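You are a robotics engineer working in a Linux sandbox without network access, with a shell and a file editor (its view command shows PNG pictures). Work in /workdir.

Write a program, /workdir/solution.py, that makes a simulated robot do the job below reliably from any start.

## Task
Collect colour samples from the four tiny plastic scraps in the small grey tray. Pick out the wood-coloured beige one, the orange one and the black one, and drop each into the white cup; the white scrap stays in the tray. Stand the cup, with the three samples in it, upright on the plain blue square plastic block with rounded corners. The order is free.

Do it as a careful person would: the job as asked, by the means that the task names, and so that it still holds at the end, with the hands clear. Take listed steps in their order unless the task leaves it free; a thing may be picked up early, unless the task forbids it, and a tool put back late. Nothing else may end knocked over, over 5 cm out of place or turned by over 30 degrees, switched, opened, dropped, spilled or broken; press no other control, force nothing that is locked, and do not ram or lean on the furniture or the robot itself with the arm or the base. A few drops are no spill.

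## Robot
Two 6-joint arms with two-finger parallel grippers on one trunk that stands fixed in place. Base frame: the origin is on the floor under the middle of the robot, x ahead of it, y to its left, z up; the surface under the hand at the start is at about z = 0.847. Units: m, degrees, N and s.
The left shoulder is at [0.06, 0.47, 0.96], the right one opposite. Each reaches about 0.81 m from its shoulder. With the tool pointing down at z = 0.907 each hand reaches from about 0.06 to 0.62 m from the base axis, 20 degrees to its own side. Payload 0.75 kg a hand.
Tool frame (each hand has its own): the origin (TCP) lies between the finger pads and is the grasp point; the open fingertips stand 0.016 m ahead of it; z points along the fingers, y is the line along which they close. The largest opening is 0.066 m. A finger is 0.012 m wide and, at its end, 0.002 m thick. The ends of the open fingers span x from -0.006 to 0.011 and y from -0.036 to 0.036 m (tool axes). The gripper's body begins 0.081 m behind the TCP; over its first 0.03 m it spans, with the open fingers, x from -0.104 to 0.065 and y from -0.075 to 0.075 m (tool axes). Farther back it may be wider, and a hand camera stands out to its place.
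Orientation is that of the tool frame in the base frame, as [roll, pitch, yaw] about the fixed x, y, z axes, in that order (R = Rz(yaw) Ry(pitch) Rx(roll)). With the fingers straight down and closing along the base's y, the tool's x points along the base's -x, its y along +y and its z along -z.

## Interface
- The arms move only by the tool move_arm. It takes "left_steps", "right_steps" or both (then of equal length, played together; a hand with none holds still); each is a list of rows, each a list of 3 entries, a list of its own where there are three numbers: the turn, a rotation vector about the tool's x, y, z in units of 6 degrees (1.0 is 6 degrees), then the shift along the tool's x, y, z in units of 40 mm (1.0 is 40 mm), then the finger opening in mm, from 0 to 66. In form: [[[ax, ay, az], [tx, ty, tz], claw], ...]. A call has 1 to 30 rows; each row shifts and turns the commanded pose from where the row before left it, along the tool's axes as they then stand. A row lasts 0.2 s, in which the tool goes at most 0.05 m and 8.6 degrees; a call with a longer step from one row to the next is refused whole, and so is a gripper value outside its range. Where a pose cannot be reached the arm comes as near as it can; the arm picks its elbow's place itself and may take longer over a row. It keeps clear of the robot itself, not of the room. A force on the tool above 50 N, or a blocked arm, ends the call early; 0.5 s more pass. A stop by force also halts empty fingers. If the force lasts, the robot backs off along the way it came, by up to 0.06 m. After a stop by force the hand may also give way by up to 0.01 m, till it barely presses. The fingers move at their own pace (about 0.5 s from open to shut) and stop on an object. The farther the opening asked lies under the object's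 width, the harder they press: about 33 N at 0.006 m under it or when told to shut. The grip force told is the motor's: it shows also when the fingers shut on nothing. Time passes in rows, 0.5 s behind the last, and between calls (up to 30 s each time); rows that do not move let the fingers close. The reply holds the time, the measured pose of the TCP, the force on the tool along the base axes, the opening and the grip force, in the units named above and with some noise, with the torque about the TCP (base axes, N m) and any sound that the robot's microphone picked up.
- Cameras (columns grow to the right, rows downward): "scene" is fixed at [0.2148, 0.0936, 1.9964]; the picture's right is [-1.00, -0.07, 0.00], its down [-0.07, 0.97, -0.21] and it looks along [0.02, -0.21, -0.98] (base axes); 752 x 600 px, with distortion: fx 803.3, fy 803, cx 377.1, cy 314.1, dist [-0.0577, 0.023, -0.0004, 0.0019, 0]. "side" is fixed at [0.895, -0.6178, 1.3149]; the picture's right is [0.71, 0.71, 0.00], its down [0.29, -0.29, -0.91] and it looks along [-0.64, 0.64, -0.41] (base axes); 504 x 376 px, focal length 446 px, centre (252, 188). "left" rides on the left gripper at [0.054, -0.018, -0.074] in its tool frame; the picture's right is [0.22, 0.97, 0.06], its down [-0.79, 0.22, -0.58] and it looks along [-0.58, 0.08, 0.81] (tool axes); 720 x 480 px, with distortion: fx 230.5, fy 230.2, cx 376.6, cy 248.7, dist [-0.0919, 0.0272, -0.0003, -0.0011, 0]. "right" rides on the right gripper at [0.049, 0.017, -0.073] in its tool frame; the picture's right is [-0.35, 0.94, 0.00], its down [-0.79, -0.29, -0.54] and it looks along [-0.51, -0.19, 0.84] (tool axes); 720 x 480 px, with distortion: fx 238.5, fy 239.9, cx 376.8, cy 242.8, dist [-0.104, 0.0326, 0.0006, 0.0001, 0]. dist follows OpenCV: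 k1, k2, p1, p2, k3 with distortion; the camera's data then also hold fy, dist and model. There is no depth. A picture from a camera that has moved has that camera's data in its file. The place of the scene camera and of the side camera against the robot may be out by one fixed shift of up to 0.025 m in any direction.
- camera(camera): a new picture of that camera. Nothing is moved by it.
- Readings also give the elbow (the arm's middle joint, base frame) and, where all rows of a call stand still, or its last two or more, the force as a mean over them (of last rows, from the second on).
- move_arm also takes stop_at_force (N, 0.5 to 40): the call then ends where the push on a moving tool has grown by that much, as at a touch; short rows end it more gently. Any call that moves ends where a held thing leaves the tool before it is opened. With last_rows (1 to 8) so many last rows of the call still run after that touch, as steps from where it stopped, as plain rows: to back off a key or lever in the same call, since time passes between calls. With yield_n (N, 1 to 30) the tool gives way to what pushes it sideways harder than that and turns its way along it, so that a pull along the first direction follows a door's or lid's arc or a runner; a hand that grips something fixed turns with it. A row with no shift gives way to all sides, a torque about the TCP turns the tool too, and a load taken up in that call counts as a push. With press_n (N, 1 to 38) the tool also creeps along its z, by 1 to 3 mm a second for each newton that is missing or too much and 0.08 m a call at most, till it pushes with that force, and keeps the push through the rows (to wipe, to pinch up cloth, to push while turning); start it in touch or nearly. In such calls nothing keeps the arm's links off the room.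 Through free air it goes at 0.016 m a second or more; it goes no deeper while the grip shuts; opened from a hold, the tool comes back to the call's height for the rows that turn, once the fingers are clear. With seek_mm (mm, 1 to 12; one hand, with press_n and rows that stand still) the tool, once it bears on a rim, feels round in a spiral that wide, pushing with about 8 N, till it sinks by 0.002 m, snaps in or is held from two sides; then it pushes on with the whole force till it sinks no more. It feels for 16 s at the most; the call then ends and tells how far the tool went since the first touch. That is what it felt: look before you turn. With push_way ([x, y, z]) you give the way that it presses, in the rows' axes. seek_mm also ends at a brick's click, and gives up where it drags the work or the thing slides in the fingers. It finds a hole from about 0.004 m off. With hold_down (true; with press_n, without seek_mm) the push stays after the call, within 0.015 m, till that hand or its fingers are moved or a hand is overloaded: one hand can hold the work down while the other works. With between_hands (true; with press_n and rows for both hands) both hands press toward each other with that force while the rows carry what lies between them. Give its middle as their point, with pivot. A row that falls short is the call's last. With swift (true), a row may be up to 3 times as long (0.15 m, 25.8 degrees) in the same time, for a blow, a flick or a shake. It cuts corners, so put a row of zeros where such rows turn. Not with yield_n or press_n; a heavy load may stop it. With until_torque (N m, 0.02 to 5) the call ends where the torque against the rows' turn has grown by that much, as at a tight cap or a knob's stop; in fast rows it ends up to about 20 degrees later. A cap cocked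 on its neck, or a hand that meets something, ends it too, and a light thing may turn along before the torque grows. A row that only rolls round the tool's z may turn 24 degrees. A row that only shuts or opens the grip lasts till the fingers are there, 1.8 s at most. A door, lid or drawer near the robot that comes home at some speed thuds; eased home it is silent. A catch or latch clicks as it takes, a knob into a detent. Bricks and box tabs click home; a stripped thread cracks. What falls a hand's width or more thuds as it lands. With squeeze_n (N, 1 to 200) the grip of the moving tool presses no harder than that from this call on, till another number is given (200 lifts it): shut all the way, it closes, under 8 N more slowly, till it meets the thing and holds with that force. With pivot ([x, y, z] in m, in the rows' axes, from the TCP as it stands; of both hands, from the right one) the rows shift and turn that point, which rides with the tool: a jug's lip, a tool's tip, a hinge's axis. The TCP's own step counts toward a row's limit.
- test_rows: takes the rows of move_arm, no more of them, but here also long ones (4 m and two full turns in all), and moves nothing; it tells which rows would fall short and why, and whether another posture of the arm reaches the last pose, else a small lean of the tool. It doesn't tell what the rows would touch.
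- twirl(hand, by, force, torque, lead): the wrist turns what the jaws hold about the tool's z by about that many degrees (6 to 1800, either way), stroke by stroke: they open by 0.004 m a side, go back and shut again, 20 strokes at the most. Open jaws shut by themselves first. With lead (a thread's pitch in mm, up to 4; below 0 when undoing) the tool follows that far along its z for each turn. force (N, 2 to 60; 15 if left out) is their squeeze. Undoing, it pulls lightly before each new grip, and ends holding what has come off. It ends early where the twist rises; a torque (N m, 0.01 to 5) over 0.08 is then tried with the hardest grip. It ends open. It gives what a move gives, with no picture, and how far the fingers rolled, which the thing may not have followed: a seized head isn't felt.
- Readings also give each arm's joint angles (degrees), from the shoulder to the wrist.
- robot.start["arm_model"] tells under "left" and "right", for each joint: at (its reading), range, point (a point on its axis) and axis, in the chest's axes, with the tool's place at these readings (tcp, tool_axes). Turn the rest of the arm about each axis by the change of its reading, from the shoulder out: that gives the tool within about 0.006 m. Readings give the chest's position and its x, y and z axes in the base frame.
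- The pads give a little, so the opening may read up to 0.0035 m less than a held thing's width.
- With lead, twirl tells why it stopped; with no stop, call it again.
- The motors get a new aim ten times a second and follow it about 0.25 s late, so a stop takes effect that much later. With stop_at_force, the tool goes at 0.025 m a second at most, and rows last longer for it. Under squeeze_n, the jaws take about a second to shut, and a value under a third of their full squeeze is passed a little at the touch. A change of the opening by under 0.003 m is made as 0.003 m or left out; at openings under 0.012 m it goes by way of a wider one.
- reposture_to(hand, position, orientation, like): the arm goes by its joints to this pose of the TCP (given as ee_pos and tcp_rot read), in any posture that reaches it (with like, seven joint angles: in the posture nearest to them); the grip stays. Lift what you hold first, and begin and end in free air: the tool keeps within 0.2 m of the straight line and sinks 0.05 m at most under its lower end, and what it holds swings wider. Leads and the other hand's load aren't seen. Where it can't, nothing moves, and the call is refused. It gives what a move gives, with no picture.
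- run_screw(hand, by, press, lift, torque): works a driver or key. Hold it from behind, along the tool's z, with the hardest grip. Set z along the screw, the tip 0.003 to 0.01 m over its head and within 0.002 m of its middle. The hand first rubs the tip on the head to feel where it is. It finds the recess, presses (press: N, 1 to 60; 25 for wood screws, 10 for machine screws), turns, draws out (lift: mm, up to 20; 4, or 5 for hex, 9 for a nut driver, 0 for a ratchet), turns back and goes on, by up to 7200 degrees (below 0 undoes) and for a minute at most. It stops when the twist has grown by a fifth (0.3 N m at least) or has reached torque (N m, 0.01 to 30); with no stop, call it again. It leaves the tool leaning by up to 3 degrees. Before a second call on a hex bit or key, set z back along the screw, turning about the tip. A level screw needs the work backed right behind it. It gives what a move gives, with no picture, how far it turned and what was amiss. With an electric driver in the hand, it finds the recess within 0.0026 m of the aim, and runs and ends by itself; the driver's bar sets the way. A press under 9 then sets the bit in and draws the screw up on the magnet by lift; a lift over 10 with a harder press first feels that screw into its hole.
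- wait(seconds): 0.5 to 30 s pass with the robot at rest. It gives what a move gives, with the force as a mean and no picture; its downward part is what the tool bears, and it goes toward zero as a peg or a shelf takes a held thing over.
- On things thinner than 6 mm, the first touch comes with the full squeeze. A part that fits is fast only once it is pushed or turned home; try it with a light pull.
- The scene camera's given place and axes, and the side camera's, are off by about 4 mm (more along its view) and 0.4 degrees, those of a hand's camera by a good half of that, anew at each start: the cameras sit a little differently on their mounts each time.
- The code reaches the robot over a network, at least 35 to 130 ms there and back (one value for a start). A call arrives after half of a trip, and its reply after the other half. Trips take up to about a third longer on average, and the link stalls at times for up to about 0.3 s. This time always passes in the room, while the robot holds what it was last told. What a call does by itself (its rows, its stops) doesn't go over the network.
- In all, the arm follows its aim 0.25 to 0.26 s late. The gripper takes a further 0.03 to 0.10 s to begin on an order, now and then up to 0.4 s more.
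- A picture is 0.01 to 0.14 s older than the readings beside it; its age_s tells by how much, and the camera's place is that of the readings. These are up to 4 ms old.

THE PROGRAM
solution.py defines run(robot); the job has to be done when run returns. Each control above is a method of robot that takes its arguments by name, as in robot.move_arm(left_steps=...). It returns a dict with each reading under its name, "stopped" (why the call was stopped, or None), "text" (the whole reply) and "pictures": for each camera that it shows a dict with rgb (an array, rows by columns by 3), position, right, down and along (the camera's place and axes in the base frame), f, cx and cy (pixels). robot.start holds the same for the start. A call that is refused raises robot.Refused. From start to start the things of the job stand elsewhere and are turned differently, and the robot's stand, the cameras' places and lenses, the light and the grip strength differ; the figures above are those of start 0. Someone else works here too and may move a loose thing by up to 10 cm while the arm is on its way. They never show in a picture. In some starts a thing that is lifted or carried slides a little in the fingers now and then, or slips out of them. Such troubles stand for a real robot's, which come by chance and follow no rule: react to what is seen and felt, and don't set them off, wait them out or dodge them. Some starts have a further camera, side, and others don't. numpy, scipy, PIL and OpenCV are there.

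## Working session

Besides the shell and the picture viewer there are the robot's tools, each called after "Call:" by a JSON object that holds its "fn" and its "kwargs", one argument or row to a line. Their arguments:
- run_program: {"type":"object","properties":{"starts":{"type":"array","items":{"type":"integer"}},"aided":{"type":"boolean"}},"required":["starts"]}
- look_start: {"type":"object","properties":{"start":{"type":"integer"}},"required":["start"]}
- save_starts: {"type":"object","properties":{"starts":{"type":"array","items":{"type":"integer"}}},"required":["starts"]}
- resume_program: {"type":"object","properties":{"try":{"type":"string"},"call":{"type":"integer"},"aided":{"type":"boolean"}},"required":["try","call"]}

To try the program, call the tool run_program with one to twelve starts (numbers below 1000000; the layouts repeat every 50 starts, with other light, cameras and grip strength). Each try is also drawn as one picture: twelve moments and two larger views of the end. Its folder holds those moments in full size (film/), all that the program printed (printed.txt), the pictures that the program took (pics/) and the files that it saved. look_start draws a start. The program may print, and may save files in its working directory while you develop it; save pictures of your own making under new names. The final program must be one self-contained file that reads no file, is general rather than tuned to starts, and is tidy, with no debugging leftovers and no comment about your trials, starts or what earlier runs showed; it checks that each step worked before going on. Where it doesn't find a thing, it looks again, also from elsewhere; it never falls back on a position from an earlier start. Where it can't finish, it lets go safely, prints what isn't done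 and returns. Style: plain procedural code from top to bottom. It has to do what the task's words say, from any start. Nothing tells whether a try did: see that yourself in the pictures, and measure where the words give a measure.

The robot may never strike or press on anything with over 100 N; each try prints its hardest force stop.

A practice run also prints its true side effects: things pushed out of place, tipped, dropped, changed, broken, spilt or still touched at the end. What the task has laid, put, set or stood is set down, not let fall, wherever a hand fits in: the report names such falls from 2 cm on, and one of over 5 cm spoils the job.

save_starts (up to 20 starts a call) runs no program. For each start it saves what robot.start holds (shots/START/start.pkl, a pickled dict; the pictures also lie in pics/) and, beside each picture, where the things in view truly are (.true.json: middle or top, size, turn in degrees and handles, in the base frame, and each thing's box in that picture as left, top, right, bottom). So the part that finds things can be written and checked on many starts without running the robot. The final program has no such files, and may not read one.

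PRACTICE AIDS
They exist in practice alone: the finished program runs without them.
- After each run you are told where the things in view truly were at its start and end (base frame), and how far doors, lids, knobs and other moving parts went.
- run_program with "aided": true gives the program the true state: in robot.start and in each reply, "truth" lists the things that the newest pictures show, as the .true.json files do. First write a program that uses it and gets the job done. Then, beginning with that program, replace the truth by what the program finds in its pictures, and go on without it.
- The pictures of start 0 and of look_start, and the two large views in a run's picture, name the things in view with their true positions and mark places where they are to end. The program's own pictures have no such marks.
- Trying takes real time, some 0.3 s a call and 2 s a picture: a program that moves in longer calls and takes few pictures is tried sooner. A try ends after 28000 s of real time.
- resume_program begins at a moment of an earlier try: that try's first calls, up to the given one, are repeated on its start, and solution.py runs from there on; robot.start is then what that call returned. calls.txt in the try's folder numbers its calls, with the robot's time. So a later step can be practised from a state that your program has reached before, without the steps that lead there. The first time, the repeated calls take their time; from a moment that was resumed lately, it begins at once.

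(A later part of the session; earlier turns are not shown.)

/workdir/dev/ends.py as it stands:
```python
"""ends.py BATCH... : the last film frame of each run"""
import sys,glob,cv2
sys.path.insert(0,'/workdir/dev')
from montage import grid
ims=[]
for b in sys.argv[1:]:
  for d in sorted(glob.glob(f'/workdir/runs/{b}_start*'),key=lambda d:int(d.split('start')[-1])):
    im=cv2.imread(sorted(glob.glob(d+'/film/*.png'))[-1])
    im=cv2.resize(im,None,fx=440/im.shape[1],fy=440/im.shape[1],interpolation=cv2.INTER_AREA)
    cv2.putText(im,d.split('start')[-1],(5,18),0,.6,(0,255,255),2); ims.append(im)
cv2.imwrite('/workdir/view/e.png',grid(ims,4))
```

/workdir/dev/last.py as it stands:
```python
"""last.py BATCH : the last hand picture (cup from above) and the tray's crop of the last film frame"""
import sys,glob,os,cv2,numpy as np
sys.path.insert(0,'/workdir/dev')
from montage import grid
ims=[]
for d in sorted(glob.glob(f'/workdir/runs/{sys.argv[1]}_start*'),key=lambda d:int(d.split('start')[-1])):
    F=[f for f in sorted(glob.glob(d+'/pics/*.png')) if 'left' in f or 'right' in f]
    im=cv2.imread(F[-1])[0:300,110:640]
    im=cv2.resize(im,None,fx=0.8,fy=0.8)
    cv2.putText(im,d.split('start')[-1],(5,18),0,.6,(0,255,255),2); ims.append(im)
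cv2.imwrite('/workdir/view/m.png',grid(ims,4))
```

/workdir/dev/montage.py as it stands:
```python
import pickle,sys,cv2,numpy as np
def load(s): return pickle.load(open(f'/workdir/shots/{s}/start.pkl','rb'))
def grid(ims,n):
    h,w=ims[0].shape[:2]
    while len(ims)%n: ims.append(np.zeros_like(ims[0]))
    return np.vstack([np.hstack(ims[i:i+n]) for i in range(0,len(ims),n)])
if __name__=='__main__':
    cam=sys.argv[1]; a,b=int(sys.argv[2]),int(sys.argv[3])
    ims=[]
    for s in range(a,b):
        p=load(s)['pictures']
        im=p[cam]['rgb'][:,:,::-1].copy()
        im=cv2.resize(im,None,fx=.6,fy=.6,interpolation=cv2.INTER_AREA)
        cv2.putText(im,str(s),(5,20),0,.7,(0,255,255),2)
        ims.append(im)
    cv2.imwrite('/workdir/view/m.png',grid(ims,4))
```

Call:
{"fn": "run_program", "kwargs": {
  "starts": [4000,4001,4002,4003,4004,4005,4006,4007,4008,4009,4010,4011]
}}

```text
start 4000: the program ran to its end; ended at 149 s after 116 calls; force stops 0; side effects: none; picture: runs/059_start4000/film.png
truly, at the start (base frame, m): purge scrap middle [0.367, 0.039, 0.857], turned 103.0 degrees; desiccant cup middle [0.291, -0.22, 0.884], turned -45.0 degrees; purge scrap middle [0.393, 0.025, 0.857], turned 157.0 degrees; purge scrap middle [0.338, 0.0, 0.857], turned -157.0 degrees; weighing riser top [0.343, -0.39, 0.876], turned -4.0 degrees; weighing riser middle [0.343, -0.39, 0.862], turned 0.0 degrees; printed clip middle [0.532, -0.446, 0.855], turned 113.0 degrees; printed gear middle [0.553, 0.277, 0.855], turned -93.0 degrees; sanding block middle [0.619, -0.33, 0.862], turned -29.0 degrees; purge scrap middle [0.361, -0.043, 0.857], turned -107.0 degrees; nail brush middle [0.633, -0.186, 0.864], turned -117.0 degrees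; filament spool middle [0.459, 0.836, 0.99], turned -33.0 degrees; scrap tray middle [0.364, 0.003, 0.869], turned -107.0 degrees; printed gear middle [0.565, 0.192, 0.855], turned -76.0 degrees; usb stick middle [0.714, -0.218, 0.855], turned -3.0 degrees
truly, at the end (base frame, m): purge scrap middle [0.327, -0.385, 0.887], turned 33.0 degrees; desiccant cup middle [0.342, -0.391, 0.914], turned -78.0 degrees; purge scrap middle [0.35, -0.401, 0.888], turned 39.0 degrees; purge scrap middle [0.333, -0.405, 0.887], turned -122.0 degrees; weighing riser top [0.343, -0.39, 0.876], turned -4.0 degrees; weighing riser middle [0.343, -0.39, 0.862], turned 0.0 degrees; purge scrap middle [0.358, -0.043, 0.857], turned -105.0 degrees; scrap tray middle [0.359, 0.004, 0.869], turned -105.0 degrees
Done.

start 4001: the program ran to its end; ended at 155 s after 119 calls; force stops 0; side effects: none; picture: runs/059_start4001/film.png
truly, at the start (base frame, m): purge scrap middle [0.351, -0.21, 0.86], turned -42.0 degrees; desiccant cup middle [0.421, -0.079, 0.889], turned 160.0 degrees; purge scrap middle [0.332, -0.284, 0.86], turned 113.0 degrees; purge scrap middle [0.384, -0.242, 0.86], turned -29.0 degrees; weighing riser top [0.427, 0.133, 0.878], turned 8.0 degrees; scrap tray middle [0.354, -0.262, 0.873], turned -85.0 degrees; weighing riser middle [0.427, 0.133, 0.864], turned 12.0 degrees; purge scrap middle [0.367, -0.305, 0.86], turned -85.0 degrees; printed bracket middle [0.504, 0.017, 0.87], turned 28.0 degrees; printed gear middle [0.559, 0.119, 0.857], turned -18.0 degrees; sponge middle [0.55, -0.094, 0.866]; printed gear middle [0.603, 0.209, 0.857], turned -51.0 degrees
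truly, at the end (base frame, m): purge scrap middle [0.438, 0.142, 0.889], turned -77.0 degrees; desiccant cup middle [0.43, 0.129, 0.918], turned 169.0 degrees; purge scrap middle [0.427, 0.109, 0.889], turned 140.0 degrees; purge scrap middle [0.414, 0.122, 0.889], turned 131.0 degrees; weighing riser top [0.427, 0.133, 0.878], turned 8.0 degrees; scrap tray middle [0.354, -0.262, 0.873], turned -85.0 degrees; purge scrap middle [0.367, -0.305, 0.86], turned -85.0 degrees; weighing riser middle [0.427, 0.133, 0.864], turned 12.0 degrees
truly, parts that move: printer nine screen turns from -12 (shut) to 25 (open) degrees: -0 at the start, -0 to -0 on the way, -0 at the end; printer nine lamp key slides from 0 (shut) to 2 (open) mm: -0 at the start, -0 to -0 on the way, -0 at the end; printer nine bed key slides from 0 (shut) to 2 (open) mm: -0 at the start, -0 to -0 on the way, -0 at the end; printer nine heat key slides from 0 (shut) to 2 (open) mm: -0 at the start, -0 to -0 on the way, -0 at the end
Done.

start 4002: the program ran to its end; ended at 194 s after 126 calls; force stops 0; side effects: none; picture: runs/059_start4002/film.png
truly, at the start (base frame, m): purge scrap middle [0.436, 0.105, 0.857], turned 49.0 degrees; desiccant cup middle [0.432, -0.134, 0.887], turned -60.0 degrees; purge scrap middle [0.416, 0.159, 0.857], turned -169.0 degrees; purge scrap middle [0.434, 0.136, 0.857], turned -22.0 degrees; weighing riser top [0.394, -0.299, 0.876], turned -22.0 degrees; scrap tray middle [0.436, 0.122, 0.871], turned -103.0 degrees; purge scrap middle [0.436, 0.074, 0.857], turned -103.0 degrees; weighing riser middle [0.394, -0.299, 0.862], turned -18.0 degrees; printed bracket middle [0.548, -0.162, 0.866], turned -31.0 degrees; printed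 gear middle [0.565, -0.029, 0.855], turned 114.0 degrees; sponge middle [0.546, -0.304, 0.863]
truly, at the end (base frame, m): purge scrap middle [0.408, -0.306, 0.886], turned -56.0 degrees; desiccant cup middle [0.396, -0.298, 0.916], turned -74.0 degrees; purge scrap middle [0.381, -0.291, 0.888], turned 161.0 degrees; purge scrap middle [0.406, -0.282, 0.886], turned 32.0 degrees; weighing riser top [0.394, -0.299, 0.876], turned -22.0 degrees; weighing riser middle [0.394, -0.299, 0.862], turned -18.0 degrees; scrap tray middle [0.436, 0.122, 0.871], turned -103.0 degrees; purge scrap middle [0.436, 0.074, 0.857], turned -103.0 degrees
truly, parts that move: printer nine screen turns from -12 (shut) to 25 (open) degrees: -0 at the start, -0 to -0 on the way, -0 at the end
Done.

start 4003: the program ran to its end; ended at 155 s after 126 calls; force stops 0; side effects: none; picture: runs/059_start4003/film.png
truly, at the start (base frame, m): purge scrap middle [0.3, 0.196, 0.859], turned 126.0 degrees; desiccant cup middle [0.33, 0.029, 0.885], turned 25.0 degrees; purge scrap middle [0.304, 0.239, 0.859], turned -97.0 degrees; purge scrap middle [0.328, 0.221, 0.859], turned 12.0 degrees; weighing riser top [0.43, -0.169, 0.879], turned -7.0 degrees; scrap tray middle [0.311, 0.195, 0.872], turned -93.0 degrees; purge scrap middle [0.317, 0.151, 0.859], turned -93.0 degrees; weighing riser middle [0.43, -0.169, 0.864], turned -3.0 degrees; printed gear middle [0.564, 0.3, 0.858], turned 150.0 degrees; printed bracket middle [0.557, 0.095, 0.869], turned -36.0 degrees; printed gear middle [0.603, 0.18, 0.858], turned -61.0 degrees; sponge middle [0.612, -0.014, 0.865]; printer nine screen middle [0.68, 0.326, 1.306], turned to -0.0 degrees (shut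 -12.0, open 25.0)
truly, at the end (base frame, m): purge scrap middle [0.44, -0.156, 0.89], turned 103.0 degrees; desiccant cup middle [0.43, -0.17, 0.915], turned 2.0 degrees; purge scrap middle [0.42, -0.175, 0.891], turned -23.0 degrees; purge scrap middle [0.419, -0.157, 0.891], turned 133.0 degrees; weighing riser top [0.43, -0.169, 0.879], turned -7.0 degrees; scrap tray middle [0.305, 0.193, 0.872], turned -93.0 degrees; purge scrap middle [0.312, 0.151, 0.859], turned -93.0 degrees; weighing riser middle [0.43, -0.169, 0.864], turned -3.0 degrees
truly, parts that move: printer nine screen turns from -12 (shut) to 25 (open) degrees: -0 at the start, -0 to -0 on the way, -0 at the end
Done.

start 4004: the program ran to its end; ended at 171 s after 120 calls; force stops 0; side effects: none; picture: runs/059_start4004/film.png
truly, at the start (base frame, m): purge scrap middle [0.34, 0.117, 0.864], turned -14.0 degrees; desiccant cup middle [0.362, -0.226, 0.892], turned 87.0 degrees; purge scrap middle [0.352, 0.084, 0.864], turned 23.0 degrees; purge scrap middle [0.375, 0.069, 0.864], turned 169.0 degrees; weighing riser top [0.489, -0.394, 0.885], turned 5.0 degrees; purge scrap middle [0.357, 0.024, 0.864], turned -104.0 degrees; scrap tray middle [0.358, 0.068, 0.878], turned -104.0 degrees; printed gear middle [0.577, 0.265, 0.862], turned -105.0 degrees; weighing riser middle [0.489, -0.394, 0.87], turned 9.0 degrees; sanding block middle [0.612, -0.304, 0.869], turned -27.0 degrees; filament spool middle [0.438, 0.874, 0.997], turned -32.0 degrees; sponge middle [0.615, -0.05, 0.87]; printed bracket middle [0.553, 0.053, 0.874], turned -63.0 degrees; nail brush middle [0.666, -0.19, 0.871], turned -129.0 degrees
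truly, at the end (base frame, m): purge scrap middle [0.503, -0.398, 0.898], turned 111.0 degrees; desiccant cup middle [0.49, -0.394, 0.925], turned 60.0 degrees; purge scrap middle [0.472, -0.402, 0.896], turned -92.0 degrees; weighing riser top [0.489, -0.395, 0.885], turned 5.0 degrees; scrap tray middle [0.36, 0.072, 0.878], turned -105.0 degrees; purge scrap middle [0.358, 0.027, 0.864], turned -105.0 degrees
truly, parts that move: dryer heat dial turns from -50 (shut) to 50 (open) degrees: -50 at the start, -50 to -50 on the way, -50 at the end; dryer start key slides from 0 (shut) to 2 (open) mm: -0 at the start, -0 to -0 on the way, -0 at the end
Done.

start 4005: the program ran to its end; ended at 167 s after 118 calls; force stops 0; side effects: none; picture: runs/059_start4005/film.png
truly, at the start (base frame, m): purge scrap middle [0.37, 0.148, 0.855], turned -53.0 degrees; desiccant cup middle [0.409, -0.044, 0.885], turned 153.0 degrees; purge scrap middle [0.376, 0.094, 0.855], turned -66.0 degrees; purge scrap middle [0.39, 0.125, 0.855], turned -74.0 degrees; weighing riser top [0.416, -0.216, 0.874], turned 93.0 degrees; scrap tray middle [0.379, 0.112, 0.867], turned -68.0 degrees; purge scrap middle [0.406, 0.071, 0.855], turned -68.0 degrees; weighing riser middle [0.416, -0.216, 0.86], turned 97.0 degrees; printed bracket middle [0.615, 0.053, 0.866], turned -58.0 degrees; printed gear middle [0.604, 0.156, 0.853], turned -80.0 degrees
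truly, at the end (base frame, m): purge scrap middle [0.422, -0.232, 0.886], turned 127.0 degrees; desiccant cup middle [0.42, -0.215, 0.914], turned 140.0 degrees; purge scrap middle [0.43, -0.209, 0.886], turned 78.0 degrees; purge scrap middle [0.402, -0.207, 0.885], turned 139.0 degrees; weighing riser top [0.416, -0.216, 0.874], turned 93.0 degrees; scrap tray middle [0.378, 0.105, 0.867], turned -68.0 degrees; weighing riser middle [0.416, -0.216, 0.86], turned 97.0 degrees; purge scrap middle [0.405, 0.066, 0.855], turned -68.0 degrees
Done.

start 4006: the program ran to its end; ended at 166 s after 120 calls; force stops 0; side effects: none; picture: runs/059_start4006/film.png
truly, at the start (base frame, m): purge scrap middle [0.365, 0.181, 0.867], turned 54.0 degrees; desiccant cup middle [0.384, -0.078, 0.893], turned 74.0 degrees; purge scrap middle [0.392, 0.128, 0.867], turned -148.0 degrees; purge scrap middle [0.408, 0.155, 0.867], turned 27.0 degrees; weighing riser top [0.34, -0.287, 0.886], turned 42.0 degrees; scrap tray middle [0.385, 0.14, 0.881], turned -65.0 degrees; purge scrap middle [0.414, 0.1, 0.867], turned -65.0 degrees; weighing riser middle [0.34, -0.287, 0.872], turned 46.0 degrees; printed bracket middle [0.539, 0.132, 0.879], turned -55.0 degrees; printed gear middle [0.574, 0.278, 0.865], turned -108.0 degrees; printed gear middle [0.596, 0.206, 0.865], turned -42.0 degrees; sponge middle [0.639, 0.058, 0.873]; nail brush middle [0.625, -0.15, 0.874], turned -96.0 degrees
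truly, at the end (base frame, m): desiccant cup middle [0.337, -0.289, 0.922], turned 63.0 degrees; purge scrap middle [0.324, -0.294, 0.896], turned -88.0 degrees; purge scrap middle [0.337, -0.286, 0.896], turned 31.0 degrees; weighing riser top [0.34, -0.287, 0.886], turned 42.0 degrees; weighing riser middle [0.34, -0.287, 0.872], turned 46.0 degrees; scrap tray middle [0.385, 0.14, 0.881], turned -65.0 degrees; purge scrap middle [0.414, 0.1, 0.867], turned -65.0 degrees
Done.

start 4007: the program ran to its end; ended at 174 s after 122 calls; force stops 0; side effects: none; picture: runs/059_start4007/film.png
truly, at the start (base frame, m): purge scrap middle [0.337, 0.159, 0.854], turned -62.0 degrees; desiccant cup middle [0.476, -0.078, 0.884], turned 33.0 degrees; purge scrap middle [0.341, 0.097, 0.854], turned -32.0 degrees; purge scrap middle [0.364, 0.14, 0.854], turned -83.0 degrees; weighing riser top [0.482, -0.263, 0.872], turned 134.0 degrees; scrap tray middle [0.343, 0.114, 0.868], turned -96.0 degrees; purge scrap middle [0.348, 0.068, 0.854], turned -96.0 degrees; weighing riser middle [0.482, -0.263, 0.858], turned 138.0 degrees; sponge middle [0.589, -0.093, 0.86]; printed gear middle [0.589, 0.099, 0.852], turned -96.0 degrees; nail brush middle [0.629, -0.211, 0.861], turned -144.0 degrees
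truly, at the end (base frame, m): desiccant cup middle [0.482, -0.26, 0.913], turned 15.0 degrees; purge scrap middle [0.491, -0.275, 0.883], turned -15.0 degrees; purge scrap middle [0.471, -0.266, 0.884], turned 40.0 degrees; weighing riser top [0.482, -0.263, 0.872], turned 134.0 degrees; scrap tray middle [0.343, 0.114, 0.868], turned -96.0 degrees; purge scrap middle [0.348, 0.068, 0.854], turned -96.0 degrees
truly, parts that move: printer nine screen turns from -12 (shut) to 25 (open) degrees: -0 at the start, -0 to -0 on the way, -0 at the end
Done.

start 4008: the program ran to its end; ended at 153 s after 114 calls; force stops 0; side effects: none; picture: runs/059_start4008/film.png
truly, at the start (base frame, m): purge scrap middle [0.436, 0.233, 0.861], turned -18.0 degrees; desiccant cup middle [0.405, -0.015, 0.889], turned -89.0 degrees; purge scrap middle [0.468, 0.212, 0.861], turned 109.0 degrees; purge scrap middle [0.445, 0.18, 0.861], turned 68.0 degrees; weighing riser top [0.343, -0.18, 0.882], turned -75.0 degrees; weighing riser middle [0.343, -0.18, 0.867], turned -71.0 degrees; scrap tray middle [0.463, 0.193, 0.873], turned -87.0 degrees; purge scrap middle [0.475, 0.15, 0.861], turned -87.0 degrees; printed bracket middle [0.615, -0.024, 0.872], turned -2.0 degrees; sponge middle [0.624, -0.188, 0.868]
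truly, at the end (base frame, m): purge scrap middle [0.345, -0.189, 0.894], turned 116.0 degrees; desiccant cup middle [0.342, -0.178, 0.92], turned -95.0 degrees; purge scrap middle [0.336, -0.159, 0.894], turned -161.0 degrees; purge scrap middle [0.344, -0.172, 0.894], turned 109.0 degrees; weighing riser top [0.343, -0.18, 0.882], turned -75.0 degrees; weighing riser middle [0.343, -0.18, 0.867], turned -71.0 degrees; scrap tray middle [0.461, 0.196, 0.873], turned -89.0 degrees
Done.

start 4009: the program ran to its end; ended at 153 s after 113 calls; force stops 0; side effects: none; picture: runs/059_start4009/film.png
truly, at the start (base frame, m): purge scrap middle [0.375, -0.119, 0.863], turned -5.0 degrees; desiccant cup middle [0.418, 0.063, 0.888], turned -85.0 degrees; purge scrap middle [0.371, -0.167, 0.863], turned 125.0 degrees; purge scrap middle [0.339, -0.171, 0.863], turned -158.0 degrees; weighing riser top [0.382, 0.269, 0.883], turned -108.0 degrees; scrap tray middle [0.365, -0.166, 0.877], turned -97.0 degrees; purge scrap middle [0.369, -0.21, 0.863], turned -97.0 degrees; weighing riser middle [0.382, 0.269, 0.868], turned -104.0 degrees; printed gear middle [0.529, 0.133, 0.861], turned -121.0 degrees; printed bracket middle [0.53, 0.018, 0.872], turned 5.0 degrees; sponge middle [0.619, -0.149, 0.869]; printed gear middle [0.607, 0.074, 0.861], turned -97.0 degrees; sanding block middle [0.525, -0.445, 0.868], turned -75.0 degrees; nail brush middle [0.635, -0.304, 0.87], turned -86.0 degrees
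truly, at the end (base frame, m): purge scrap middle [0.373, 0.275, 0.895], turned 118.0 degrees; desiccant cup middle [0.386, 0.267, 0.919], turned -72.0 degrees; purge scrap middle [0.383, 0.25, 0.895], turned 140.0 degrees; purge scrap middle [0.371, 0.258, 0.893], turned -108.0 degrees; weighing riser top [0.382, 0.269, 0.883], turned -108.0 degrees; scrap tray middle [0.365, -0.166, 0.877], turned -97.0 degrees; purge scrap middle [0.369, -0.21, 0.863], turned -97.0 degrees; weighing riser middle [0.382, 0.269, 0.868], turned -104.0 degrees
truly, parts that move: printer nine bed slides from -220 (shut) to 24 (open) mm: -120 at the start, -120 to -120 on the way, -120 at the end
Done.

start 4010: the program ran to its end; ended at 172 s after 118 calls; force stops 0; side effects: none; picture: runs/059_start4010/film.png
truly, at the start (base frame, m): purge scrap middle [0.368, 0.008, 0.856], turned 141.0 degrees; desiccant cup middle [0.409, -0.246, 0.881], turned -1.0 degrees; purge scrap middle [0.416, 0.014, 0.856], turned -85.0 degrees; purge scrap middle [0.394, 0.039, 0.856], turned -104.0 degrees; weighing riser top [0.418, -0.451, 0.876], turned 15.0 degrees; scrap tray middle [0.391, 0.016, 0.867], turned -93.0 degrees; purge scrap middle [0.399, -0.027, 0.856], turned -93.0 degrees; weighing riser middle [0.418, -0.451, 0.861], turned 19.0 degrees; sanding block middle [0.563, -0.346, 0.861], turned -26.0 degrees; sponge middle [0.544, -0.124, 0.862]; nail brush middle [0.595, -0.208, 0.863], turned -158.0 degrees; printed gear middle [0.586, 0.115, 0.854], turned -6.0 degrees; printed bracket middle [0.638, 0.044, 0.865], turned -13.0 degrees; printed gear middle [0.59, 0.218, 0.854], turned -112.0 degrees; printed clip middle [0.594, -0.527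, 0.854], turned 55.0 degrees
truly, at the end (base frame, m): purge scrap middle [0.433, -0.447, 0.887], turned 116.0 degrees; desiccant cup middle [0.418, -0.453, 0.912], turned -25.0 degrees; purge scrap middle [0.416, -0.442, 0.888], turned -91.0 degrees; purge scrap middle [0.431, -0.464, 0.887], turned 110.0 degrees; weighing riser top [0.418, -0.451, 0.876], turned 15.0 degrees; purge scrap middle [0.399, -0.026, 0.856], turned -93.0 degrees; scrap tray middle [0.391, 0.018, 0.867], turned -93.0 degrees
truly, parts that move: dryer heat dial turns from -50 (shut) to 50 (open) degrees: -50 at the start, -50 to -50 on the way, -50 at the end; dryer start key slides from 0 (shut) to 2 (open) mm: -0 at the start, -0 to -0 on the way, -0 at the end
Done.

start 4011: the program ran to its end; ended at 164 s after 123 calls; force stops 0; side effects: none; picture: runs/059_start4011/film.png
truly, at the start (base frame, m): purge scrap middle [0.379, 0.055, 0.866], turned -60.0 degrees; desiccant cup middle [0.4, -0.15, 0.896], turned 24.0 degrees; purge scrap middle [0.336, 0.06, 0.866], turned 75.0 degrees; purge scrap middle [0.325, 0.019, 0.866], turned 167.0 degrees; weighing riser top [0.428, -0.283, 0.885], turned -94.0 degrees; scrap tray middle [0.356, 0.023, 0.878], turned -98.0 degrees; purge scrap middle [0.358, -0.026, 0.866], turned -98.0 degrees; weighing riser middle [0.428, -0.283, 0.87], turned -90.0 degrees; printed bracket middle [0.51, 0.13, 0.875], turned -66.0 degrees; nail brush middle [0.55, -0.197, 0.872], turned -114.0 degrees; sponge middle [0.594, -0.004, 0.872]; printed gear middle [0.521, 0.289, 0.863], turned -53.0 degrees; sanding block middle [0.579, -0.358, 0.87], turned -50.0 degrees; printed gear middle [0.618, 0.145, 0.863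], turned -68.0 degrees
truly, at the end (base frame, m): purge scrap middle [0.434, -0.266, 0.896], turned 106.0 degrees; desiccant cup middle [0.424, -0.284, 0.925], turned 7.0 degrees; purge scrap middle [0.423, -0.275, 0.908], turned 131.0 degrees; purge scrap middle [0.418, -0.287, 0.896], turned 176.0 degrees; weighing riser top [0.427, -0.283, 0.885], turned -94.0 degrees; scrap tray middle [0.356, 0.034, 0.878], turned -97.0 degrees; purge scrap middle [0.359, -0.017, 0.866], turned -97.0 degrees; weighing riser middle [0.427, -0.283, 0.87], turned -90.0 degrees
truly, parts that move: dryer heat dial turns from -50 (shut) to 50 (open) degrees: -50 at the start, -50 to -50 on the way, -50 at the end
Done.
```

```bash
cd /workdir && python3 dev/last.py 059; python3 dev/ends.py 059
```

```text
(no output)
```

View /workdir/view/m.png

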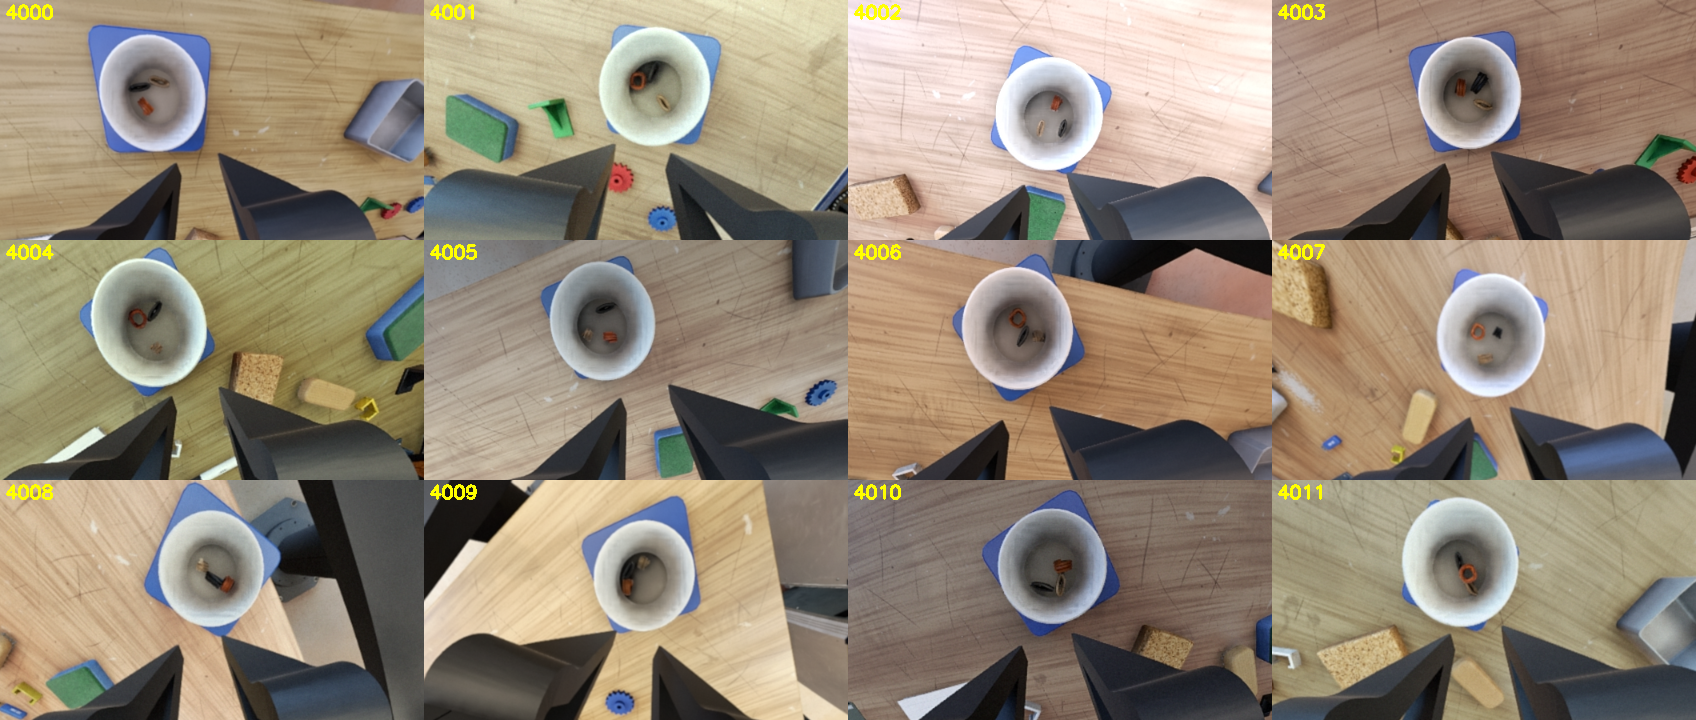

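View /workdir/view/e.png

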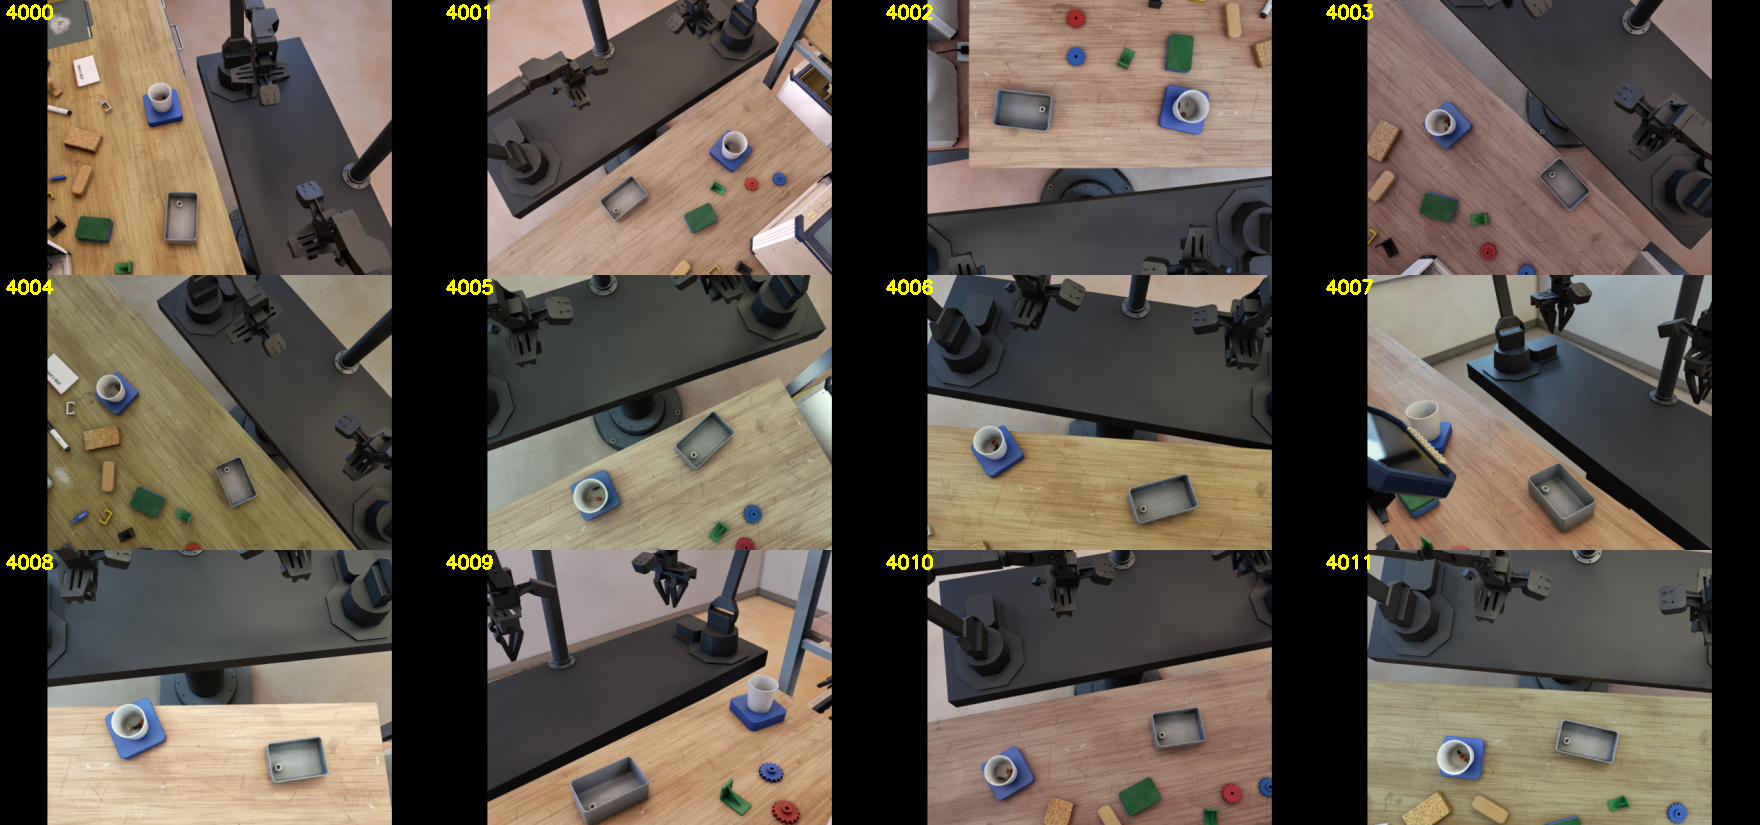

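Call:
{"fn": "run_program", "kwargs": {
  "starts": [4012,4013,4014,4015,4016,4017,4018,4019,4020,4021,4022,4023]
}}

```text
start 4012: the program ran to its end; ended at 177 s after 134 calls; force stops 0; side effects: none; picture: runs/060_start4012/film.png
truly, at the start (base frame, m): purge scrap middle [0.36, 0.085, 0.865], turned 177.0 degrees; desiccant cup middle [0.412, -0.251, 0.894], turned 38.0 degrees; purge scrap middle [0.391, 0.03, 0.865], turned 47.0 degrees; purge scrap middle [0.36, 0.033, 0.865], turned 106.0 degrees; weighing riser top [0.304, -0.45, 0.884], turned 144.0 degrees; weighing riser middle [0.304, -0.45, 0.87], turned 148.0 degrees; nail brush middle [0.537, -0.274, 0.872], turned -105.0 degrees; sponge middle [0.541, -0.143, 0.871]; purge scrap middle [0.372, -0.016, 0.865], turned -104.0 degrees; printed clip middle [0.504, -0.555, 0.863], turned 47.0 degrees; filament spool middle [0.585, 0.779, 0.998], turned 3.0 degrees
truly, at the end (base frame, m): purge scrap middle [0.287, -0.448, 0.896], turned -158.0 degrees; desiccant cup middle [0.302, -0.455, 0.924], turned 5.0 degrees; purge scrap middle [0.295, -0.461, 0.896], turned 30.0 degrees; purge scrap middle [0.312, -0.456, 0.896], turned 35.0 degrees; weighing riser top [0.304, -0.45, 0.884], turned 144.0 degrees; weighing riser middle [0.304, -0.45, 0.87], turned 148.0 degrees; scrap tray middle [0.376, 0.054, 0.877], turned -105.0 degrees; purge scrap middle [0.372, 0.001, 0.865], turned -105.0 degrees
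Done.

start 4013: the program ran to its end; ended at 186 s after 126 calls; force stops 0; side effects: none; picture: runs/060_start4013/film.png
truly, at the start (base frame, m): purge scrap middle [0.504, 0.227, 0.869], turned -49.0 degrees; desiccant cup middle [0.538, 0.004, 0.894], turned 8.0 degrees; purge scrap middle [0.518, 0.154, 0.869], turned -117.0 degrees; purge scrap middle [0.53, 0.193, 0.869], turned -123.0 degrees; weighing riser top [0.452, -0.103, 0.888], turned 77.0 degrees; weighing riser middle [0.452, -0.103, 0.874], turned 81.0 degrees; scrap tray middle [0.539, 0.181, 0.881], turned -85.0 degrees; purge scrap middle [0.553, 0.139, 0.869], turned -85.0 degrees; sponge middle [0.62, -0.042, 0.875]; printed gear middle [0.663, 0.134, 0.867], turned -116.0 degrees; printed bracket middle [0.667, 0.056, 0.878], turned -36.0 degrees; printed gear middle [0.669, 0.259, 0.867], turned -69.0 degrees
truly, at the end (base frame, m): purge scrap middle [0.439, -0.103, 0.899], turned 11.0 degrees; desiccant cup middle [0.455, -0.104, 0.923], turned 10.0 degrees; purge scrap middle [0.469, -0.113, 0.897], turned 124.0 degrees; purge scrap middle [0.445, -0.116, 0.897], turned 35.0 degrees; weighing riser top [0.452, -0.103, 0.888], turned 77.0 degrees; weighing riser middle [0.452, -0.103, 0.874], turned 81.0 degrees
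truly, parts that move: printer nine screen turns from -12 (shut) to 25 (open) degrees: -0 at the start, -0 to -0 on the way, -0 at the end; printer nine bed slides from -220 (shut) to 24 (open) mm: -120 at the start, -120 to -120 on the way, -120 at the end
Done.

start 4014: the program ran to its end; ended at 154 s after 120 calls; force stops 0; side effects: none; picture: runs/060_start4014/film.png
truly, at the start (base frame, m): purge scrap middle [0.449, 0.15, 0.864], turned -8.0 degrees; desiccant cup middle [0.402, -0.049, 0.893], turned -94.0 degrees; purge scrap middle [0.4, 0.161, 0.864], turned 141.0 degrees; purge scrap middle [0.409, 0.122, 0.864], turned -146.0 degrees; weighing riser top [0.307, -0.259, 0.882], turned 166.0 degrees; scrap tray middle [0.419, 0.114, 0.875], turned -101.0 degrees; purge scrap middle [0.42, 0.069, 0.864], turned -101.0 degrees; weighing riser middle [0.307, -0.259, 0.868], turned 170.0 degrees; nail brush middle [0.568, -0.106, 0.872], turned -83.0 degrees; printed bracket middle [0.607, 0.135, 0.873], turned -5.0 degrees; sponge middle [0.6, 0.016, 0.871]
truly, at the end (base frame, m): purge scrap middle [0.326, -0.258, 0.894], turned 159.0 degrees; desiccant cup middle [0.31, -0.26, 0.921], turned -116.0 degrees; purge scrap middle [0.306, -0.253, 0.894], turned 82.0 degrees; purge scrap middle [0.293, -0.253, 0.894], turned -94.0 degrees; weighing riser top [0.307, -0.259, 0.882], turned 166.0 degrees; weighing riser middle [0.307, -0.259, 0.868], turned 170.0 degrees; scrap tray middle [0.42, 0.114, 0.875], turned -101.0 degrees; purge scrap middle [0.421, 0.069, 0.864], turned -101.0 degrees
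Done.

start 4015: the program ran to its end; ended at 171 s after 121 calls; force stops 0; side effects: none; picture: runs/060_start4015/film.png
truly, at the start (base frame, m): purge scrap middle [0.364, 0.218, 0.859], turned -118.0 degrees; desiccant cup middle [0.346, -0.137, 0.885], turned 3.0 degrees; purge scrap middle [0.37, 0.179, 0.859], turned -36.0 degrees; purge scrap middle [0.347, 0.152, 0.859], turned 102.0 degrees; weighing riser top [0.347, -0.277, 0.877], turned -95.0 degrees; scrap tray middle [0.355, 0.159, 0.871], turned -103.0 degrees; purge scrap middle [0.355, 0.111, 0.859], turned -103.0 degrees; weighing riser middle [0.347, -0.277, 0.863], turned -91.0 degrees; sponge middle [0.588, -0.122, 0.865]; printed gear middle [0.578, 0.167, 0.856], turned -32.0 degrees; printed bracket middle [0.62, 0.032, 0.867], turned 6.0 degrees
truly, at the end (base frame, m): purge scrap middle [0.35, -0.263, 0.888], turned -29.0 degrees; desiccant cup middle [0.348, -0.279, 0.915], turned -13.0 degrees; purge scrap middle [0.333, -0.268, 0.888], turned 107.0 degrees; purge scrap middle [0.329, -0.282, 0.888], turned 154.0 degrees; weighing riser top [0.347, -0.277, 0.877], turned -95.0 degrees; weighing riser middle [0.347, -0.277, 0.863], turned -91.0 degrees; scrap tray middle [0.354, 0.159, 0.871], turned -103.0 degrees; purge scrap middle [0.354, 0.112, 0.859], turned -103.0 degrees
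truly, parts that move: dryer heat dial turns from -50 (shut) to 50 (open) degrees: -50 at the start, -50 to -50 on the way, -50 at the end
Done.

start 4016: the program ran to its end; ended at 169 s after 115 calls; force stops 0; side effects: none; picture: runs/060_start4016/film.png
truly, at the start (base frame, m): purge scrap middle [0.366, 0.143, 0.852], turned 155.0 degrees; desiccant cup middle [0.465, -0.005, 0.883], turned -34.0 degrees; purge scrap middle [0.398, 0.199, 0.852], turned 162.0 degrees; purge scrap middle [0.387, 0.174, 0.852], turned 71.0 degrees; weighing riser top [0.476, -0.341, 0.873], turned 2.0 degrees; scrap tray middle [0.39, 0.153, 0.866], turned -95.0 degrees; purge scrap middle [0.395, 0.11, 0.852], turned -95.0 degrees; weighing riser middle [0.476, -0.341, 0.858], turned 6.0 degrees; nail brush middle [0.591, -0.059, 0.86], turned -136.0 degrees; sponge middle [0.551, 0.12, 0.859]; printed bracket middle [0.542, 0.249, 0.862], turned 19.0 degrees; printed clip middle [0.594, -0.257, 0.85], turned -127.0 degrees
truly, at the end (base frame, m): purge scrap middle [0.474, -0.322, 0.885], turned 178.0 degrees; desiccant cup middle [0.474, -0.34, 0.914], turned -74.0 degrees; purge scrap middle [0.471, -0.338, 0.885], turned 123.0 degrees; weighing riser top [0.476, -0.341, 0.873], turned 2.0 degrees; scrap tray middle [0.39, 0.153, 0.866], turned -95.0 degrees; purge scrap middle [0.395, 0.11, 0.852], turned -95.0 degrees
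truly, parts that move: dryer heat dial turns from -50 (shut) to 50 (open) degrees: -50 at the start, -50 to -50 on the way, -50 at the end
Done.

start 4017: the program ran to its end; ended at 155 s after 110 calls; force stops 0; side effects: none; picture: runs/060_start4017/film.png
truly, at the start (base frame, m): purge scrap middle [0.405, 0.119, 0.862], turned 58.0 degrees; desiccant cup middle [0.475, -0.036, 0.89], turned -90.0 degrees; purge scrap middle [0.349, 0.121, 0.862], turned -5.0 degrees; purge scrap middle [0.367, 0.185, 0.862], turned -154.0 degrees; weighing riser top [0.294, -0.269, 0.88], turned 53.0 degrees; scrap tray middle [0.379, 0.126, 0.874], turned -95.0 degrees; purge scrap middle [0.385, 0.082, 0.862], turned -95.0 degrees; weighing riser middle [0.294, -0.269, 0.866], turned 57.0 degrees; printed bracket middle [0.522, 0.133, 0.873], turned -8.0 degrees; sponge middle [0.569, -0.09, 0.869]; printed gear middle [0.531, 0.198, 0.86], turned -20.0 degrees; sanding block middle [0.548, -0.31, 0.867], turned -70.0 degrees; nail brush middle [0.632, -0.211, 0.869], turned -142.0 degrees
truly, at the end (base frame, m): purge scrap middle [0.308, -0.28, 0.892], turned -11.0 degrees; desiccant cup middle [0.294, -0.268, 0.918], turned -92.0 degrees; purge scrap middle [0.281, -0.256, 0.892], turned -74.0 degrees; purge scrap middle [0.28, -0.271, 0.89], turned 23.0 degrees; weighing riser top [0.294, -0.269, 0.88], turned 53.0 degrees; weighing riser middle [0.294, -0.269, 0.866], turned 57.0 degrees; scrap tray middle [0.378, 0.13, 0.874], turned -95.0 degrees; purge scrap middle [0.384, 0.085, 0.862], turned -95.0 degrees
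Done.

start 4018: the program ran to its end; ended at 199 s after 157 calls; force stops 0; side effects: none; picture: runs/060_start4018/film.png
truly, at the start (base frame, m): purge scrap middle [0.365, -0.018, 0.86], turned -162.0 degrees; desiccant cup middle [0.421, -0.266, 0.886], turned -37.0 degrees; purge scrap middle [0.361, 0.05, 0.86], turned -149.0 degrees; purge scrap middle [0.393, -0.016, 0.86], turned -57.0 degrees; weighing riser top [0.291, -0.476, 0.88], turned -162.0 degrees; weighing riser middle [0.291, -0.476, 0.865], turned -158.0 degrees; printed clip middle [0.497, -0.52, 0.858], turned 69.0 degrees; filament spool middle [0.531, 0.777, 0.993], turned -38.0 degrees; purge scrap middle [0.375, -0.063, 0.86], turned -104.0 degrees; nail brush middle [0.618, -0.23, 0.867], turned -157.0 degrees; sanding block middle [0.607, -0.444, 0.865], turned -22.0 degrees; sponge middle [0.568, -0.134, 0.866]; scrap tray middle [0.377, -0.016, 0.873], turned -104.0 degrees; printed gear middle [0.599, 0.201, 0.858], turned -53.0 degrees
truly, at the end (base frame, m): purge scrap middle [0.307, -0.491, 0.892], turned -130.0 degrees; desiccant cup middle [0.293, -0.478, 0.917], turned -66.0 degrees; purge scrap middle [0.306, -0.474, 0.892], turned -92.0 degrees; purge scrap middle [0.282, -0.483, 0.89], turned -169.0 degrees; weighing riser top [0.291, -0.476, 0.88], turned -162.0 degrees; weighing riser middle [0.291, -0.476, 0.865], turned -158.0 degrees; purge scrap middle [0.373, -0.062, 0.86], turned -109.0 degrees; scrap tray middle [0.376, -0.018, 0.873], turned -106.0 degrees
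truly, parts that move: dryer heat dial turns from -50 (shut) to 50 (open) degrees: -50 at the start, -50 to -50 on the way, -50 at the end
Setback: the orange scrap is not in the fingers
Done.

start 4019: the program ran to its end; ended at 156 s after 130 calls; force stops 0; side effects: none; picture: runs/060_start4019/film.png
truly, at the start (base frame, m): purge scrap middle [0.368, -0.253, 0.856], turned -172.0 degrees; desiccant cup middle [0.29, -0.056, 0.885], turned -168.0 degrees; purge scrap middle [0.377, -0.2, 0.856], turned -36.0 degrees; purge scrap middle [0.395, -0.25, 0.856], turned -94.0 degrees; weighing riser top [0.369, 0.08, 0.878], turned 106.0 degrees; scrap tray middle [0.366, -0.227, 0.87], turned 110.0 degrees; purge scrap middle [0.342, -0.189, 0.856], turned 110.0 degrees; printer nine screen middle [0.643, 0.302, 1.303], turned to -0.0 degrees (shut -12.0, open 25.0); sanding block middle [0.581, -0.315, 0.861], turned -11.0 degrees; printed gear middle [0.502, 0.221, 0.854], turned -109.0 degrees; nail brush middle [0.584, -0.18, 0.863], turned -130.0 degrees; filament spool middle [0.428, 0.859, 0.989], turned -31.0 degrees; printed clip middle [0.599, -0.413, 0.854], turned 113.0 degrees; sponge middle [0.551, -0.036, 0.862]; printed bracket middle [0.516, 0.127, 0.865], turned 41.0 degrees; printed gear middle [0.597, 0.165, 0.854], turned -61.0 degrees
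truly, at the end (base frame, m): purge scrap middle [0.38, 0.063, 0.889], turned 143.0 degrees; desiccant cup middle [0.367, 0.078, 0.917], turned -146.0 degrees; purge scrap middle [0.355, 0.093, 0.888], turned -46.0 degrees; purge scrap middle [0.368, 0.073, 0.889], turned -126.0 degrees; weighing riser top [0.369, 0.08, 0.878], turned 106.0 degrees; purge scrap middle [0.34, -0.195, 0.856], turned 110.0 degrees; scrap tray middle [0.364, -0.233, 0.87], turned 110.0 degrees; weighing riser middle [0.369, 0.08, 0.862], turned 110.0 degrees
truly, parts that move: printer nine screen turns from -12 (shut) to 25 (open) degrees: -0 at the start, -0 to -0 on the way, -0 at the end; dryer heat dial turns from -50 (shut) to 50 (open) degrees: -50 at the start, -50 to -50 on the way, -50 at the end
Done.

start 4020: the program ran to its end; ended at 188 s after 126 calls; force stops 0; side effects: none; picture: runs/060_start4020/film.png
truly, at the start (base frame, m): purge scrap middle [0.415, 0.152, 0.866], turned 7.0 degrees; desiccant cup middle [0.478, -0.109, 0.893], turned 2.0 degrees; purge scrap middle [0.38, 0.192, 0.866], turned -153.0 degrees; purge scrap middle [0.38, 0.123, 0.866], turned -88.0 degrees; weighing riser top [0.363, -0.178, 0.888], turned 72.0 degrees; scrap tray middle [0.391, 0.15, 0.878], turned -74.0 degrees; weighing riser middle [0.363, -0.178, 0.873], turned 76.0 degrees; purge scrap middle [0.413, 0.11, 0.866], turned -74.0 degrees; printed gear middle [0.543, 0.236, 0.865], turned -47.0 degrees; printed bracket middle [0.579, 0.109, 0.877], turned -64.0 degrees; printed gear middle [0.652, 0.188, 0.865], turned -27.0 degrees
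truly, at the end (base frame, m): purge scrap middle [0.365, -0.192, 0.898], turned -123.0 degrees; desiccant cup middle [0.351, -0.188, 0.925], turned -13.0 degrees; purge scrap middle [0.348, -0.189, 0.9], turned -38.0 degrees; purge scrap middle [0.337, -0.177, 0.898], turned 76.0 degrees; weighing riser top [0.363, -0.178, 0.888], turned 72.0 degrees; weighing riser middle [0.363, -0.178, 0.873], turned 76.0 degrees; scrap tray middle [0.389, 0.165, 0.878], turned -74.0 degrees; purge scrap middle [0.412, 0.122, 0.866], turned -74.0 degrees
Done.

start 4021: the program ran to its end; ended at 162 s after 118 calls; force stops 0; side effects: none; picture: runs/060_start4021/film.png
truly, at the start (base frame, m): purge scrap middle [0.445, 0.162, 0.854], turned 46.0 degrees; desiccant cup middle [0.461, -0.023, 0.881], turned -75.0 degrees; purge scrap middle [0.421, 0.197, 0.854], turned 20.0 degrees; purge scrap middle [0.401, 0.118, 0.854], turned 36.0 degrees; weighing riser top [0.285, -0.176, 0.876], turned -36.0 degrees; weighing riser middle [0.285, -0.176, 0.86], turned -32.0 degrees; scrap tray middle [0.426, 0.152, 0.868], turned -85.0 degrees; purge scrap middle [0.44, 0.105, 0.854], turned -85.0 degrees; printed gear middle [0.524, 0.184, 0.852], turned -142.0 degrees; sponge middle [0.543, -0.13, 0.86]; printed bracket middle [0.578, -0.006, 0.863], turned -11.0 degrees; printed gear middle [0.583, 0.112, 0.852], turned -24.0 degrees; sanding block middle [0.528, -0.36, 0.859], turned -26.0 degrees
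truly, at the end (base frame, m): purge scrap middle [0.272, -0.162, 0.886], turned 55.0 degrees; desiccant cup middle [0.285, -0.177, 0.914], turned -70.0 degrees; purge scrap middle [0.297, -0.163, 0.887], turned 148.0 degrees; purge scrap middle [0.277, -0.176, 0.887], turned 11.0 degrees; weighing riser top [0.285, -0.176, 0.876], turned -36.0 degrees; weighing riser middle [0.285, -0.176, 0.86], turned -32.0 degrees; scrap tray middle [0.426, 0.152, 0.868], turned -85.0 degrees; purge scrap middle [0.441, 0.105, 0.854], turned -85.0 degrees
truly, parts that move: printer nine screen turns from -12 (shut) to 25 (open) degrees: -0 at the start, -0 to -0 on the way, -0 at the end; printer nine lamp key slides from 0 (shut) to 2 (open) mm: -0 at the start, -0 to -0 on the way, -0 at the end; printer nine bed slides from -220 (shut) to 24 (open) mm: -120 at the start, -120 to -120 on the way, -120 at the end
Done.

start 4022: the program ran to its end; ended at 192 s after 132 calls; force stops 0; side effects: none; picture: runs/060_start4022/film.png
truly, at the start (base frame, m): purge scrap middle [0.373, 0.066, 0.862], turned 51.0 degrees; desiccant cup middle [0.324, -0.221, 0.887], turned 2.0 degrees; purge scrap middle [0.353, -0.004, 0.862], turned -175.0 degrees; purge scrap middle [0.337, 0.056, 0.862], turned -151.0 degrees; weighing riser top [0.416, -0.388, 0.882], turned -153.0 degrees; weighing riser middle [0.416, -0.388, 0.867], turned -149.0 degrees; purge scrap middle [0.395, -0.017, 0.862], turned -77.0 degrees; sanding block middle [0.58, -0.4, 0.866], turned -12.0 degrees; filament spool middle [0.512, 0.8, 0.994], turned -35.0 degrees; scrap tray middle [0.376, 0.025, 0.874], turned -77.0 degrees; sponge middle [0.591, -0.098, 0.868];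 printed clip middle [0.574, -0.493, 0.859], turned 135.0 degrees
truly, at the end (base frame, m): purge scrap middle [0.422, -0.404, 0.892], turned 139.0 degrees; desiccant cup middle [0.418, -0.387, 0.918], turned -35.0 degrees; purge scrap middle [0.414, -0.392, 0.894], turned -161.0 degrees; purge scrap middle [0.431, -0.383, 0.894], turned 13.0 degrees; weighing riser top [0.416, -0.388, 0.882], turned -153.0 degrees; scrap tray middle [0.367, 0.038, 0.874], turned -79.0 degrees; purge scrap middle [0.388, -0.008, 0.862], turned -79.0 degrees; weighing riser middle [0.416, -0.388, 0.867], turned -149.0 degrees
truly, parts that move: dryer heat dial turns from -50 (shut) to 50 (open) degrees: -50 at the start, -50 to -50 on the way, -50 at the end
Done.

start 4023: the program ran to its end; ended at 160 s after 116 calls; force stops 0; side effects: none; picture: runs/060_start4023/film.png
truly, at the start (base frame, m): purge scrap middle [0.497, 0.254, 0.856], turned -20.0 degrees; desiccant cup middle [0.541, 0.028, 0.884], turned -111.0 degrees; purge scrap middle [0.468, 0.232, 0.856], turned 43.0 degrees; purge scrap middle [0.466, 0.271, 0.856], turned 45.0 degrees; weighing riser top [0.402, -0.105, 0.877], turned -29.0 degrees; weighing riser middle [0.402, -0.105, 0.861], turned -25.0 degrees; scrap tray middle [0.479, 0.247, 0.87], turned -93.0 degrees; purge scrap middle [0.487, 0.2, 0.856], turned -93.0 degrees
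truly, at the end (base frame, m): purge scrap middle [0.407, -0.115, 0.888], turned 104.0 degrees; desiccant cup middle [0.402, -0.105, 0.916], turned -126.0 degrees; purge scrap middle [0.385, -0.095, 0.888], turned -103.0 degrees; purge scrap middle [0.413, -0.089, 0.888], turned 48.0 degrees; weighing riser top [0.402, -0.106, 0.877], turned -30.0 degrees; weighing riser middle [0.402, -0.106, 0.861], turned -26.0 degrees
Done.
```

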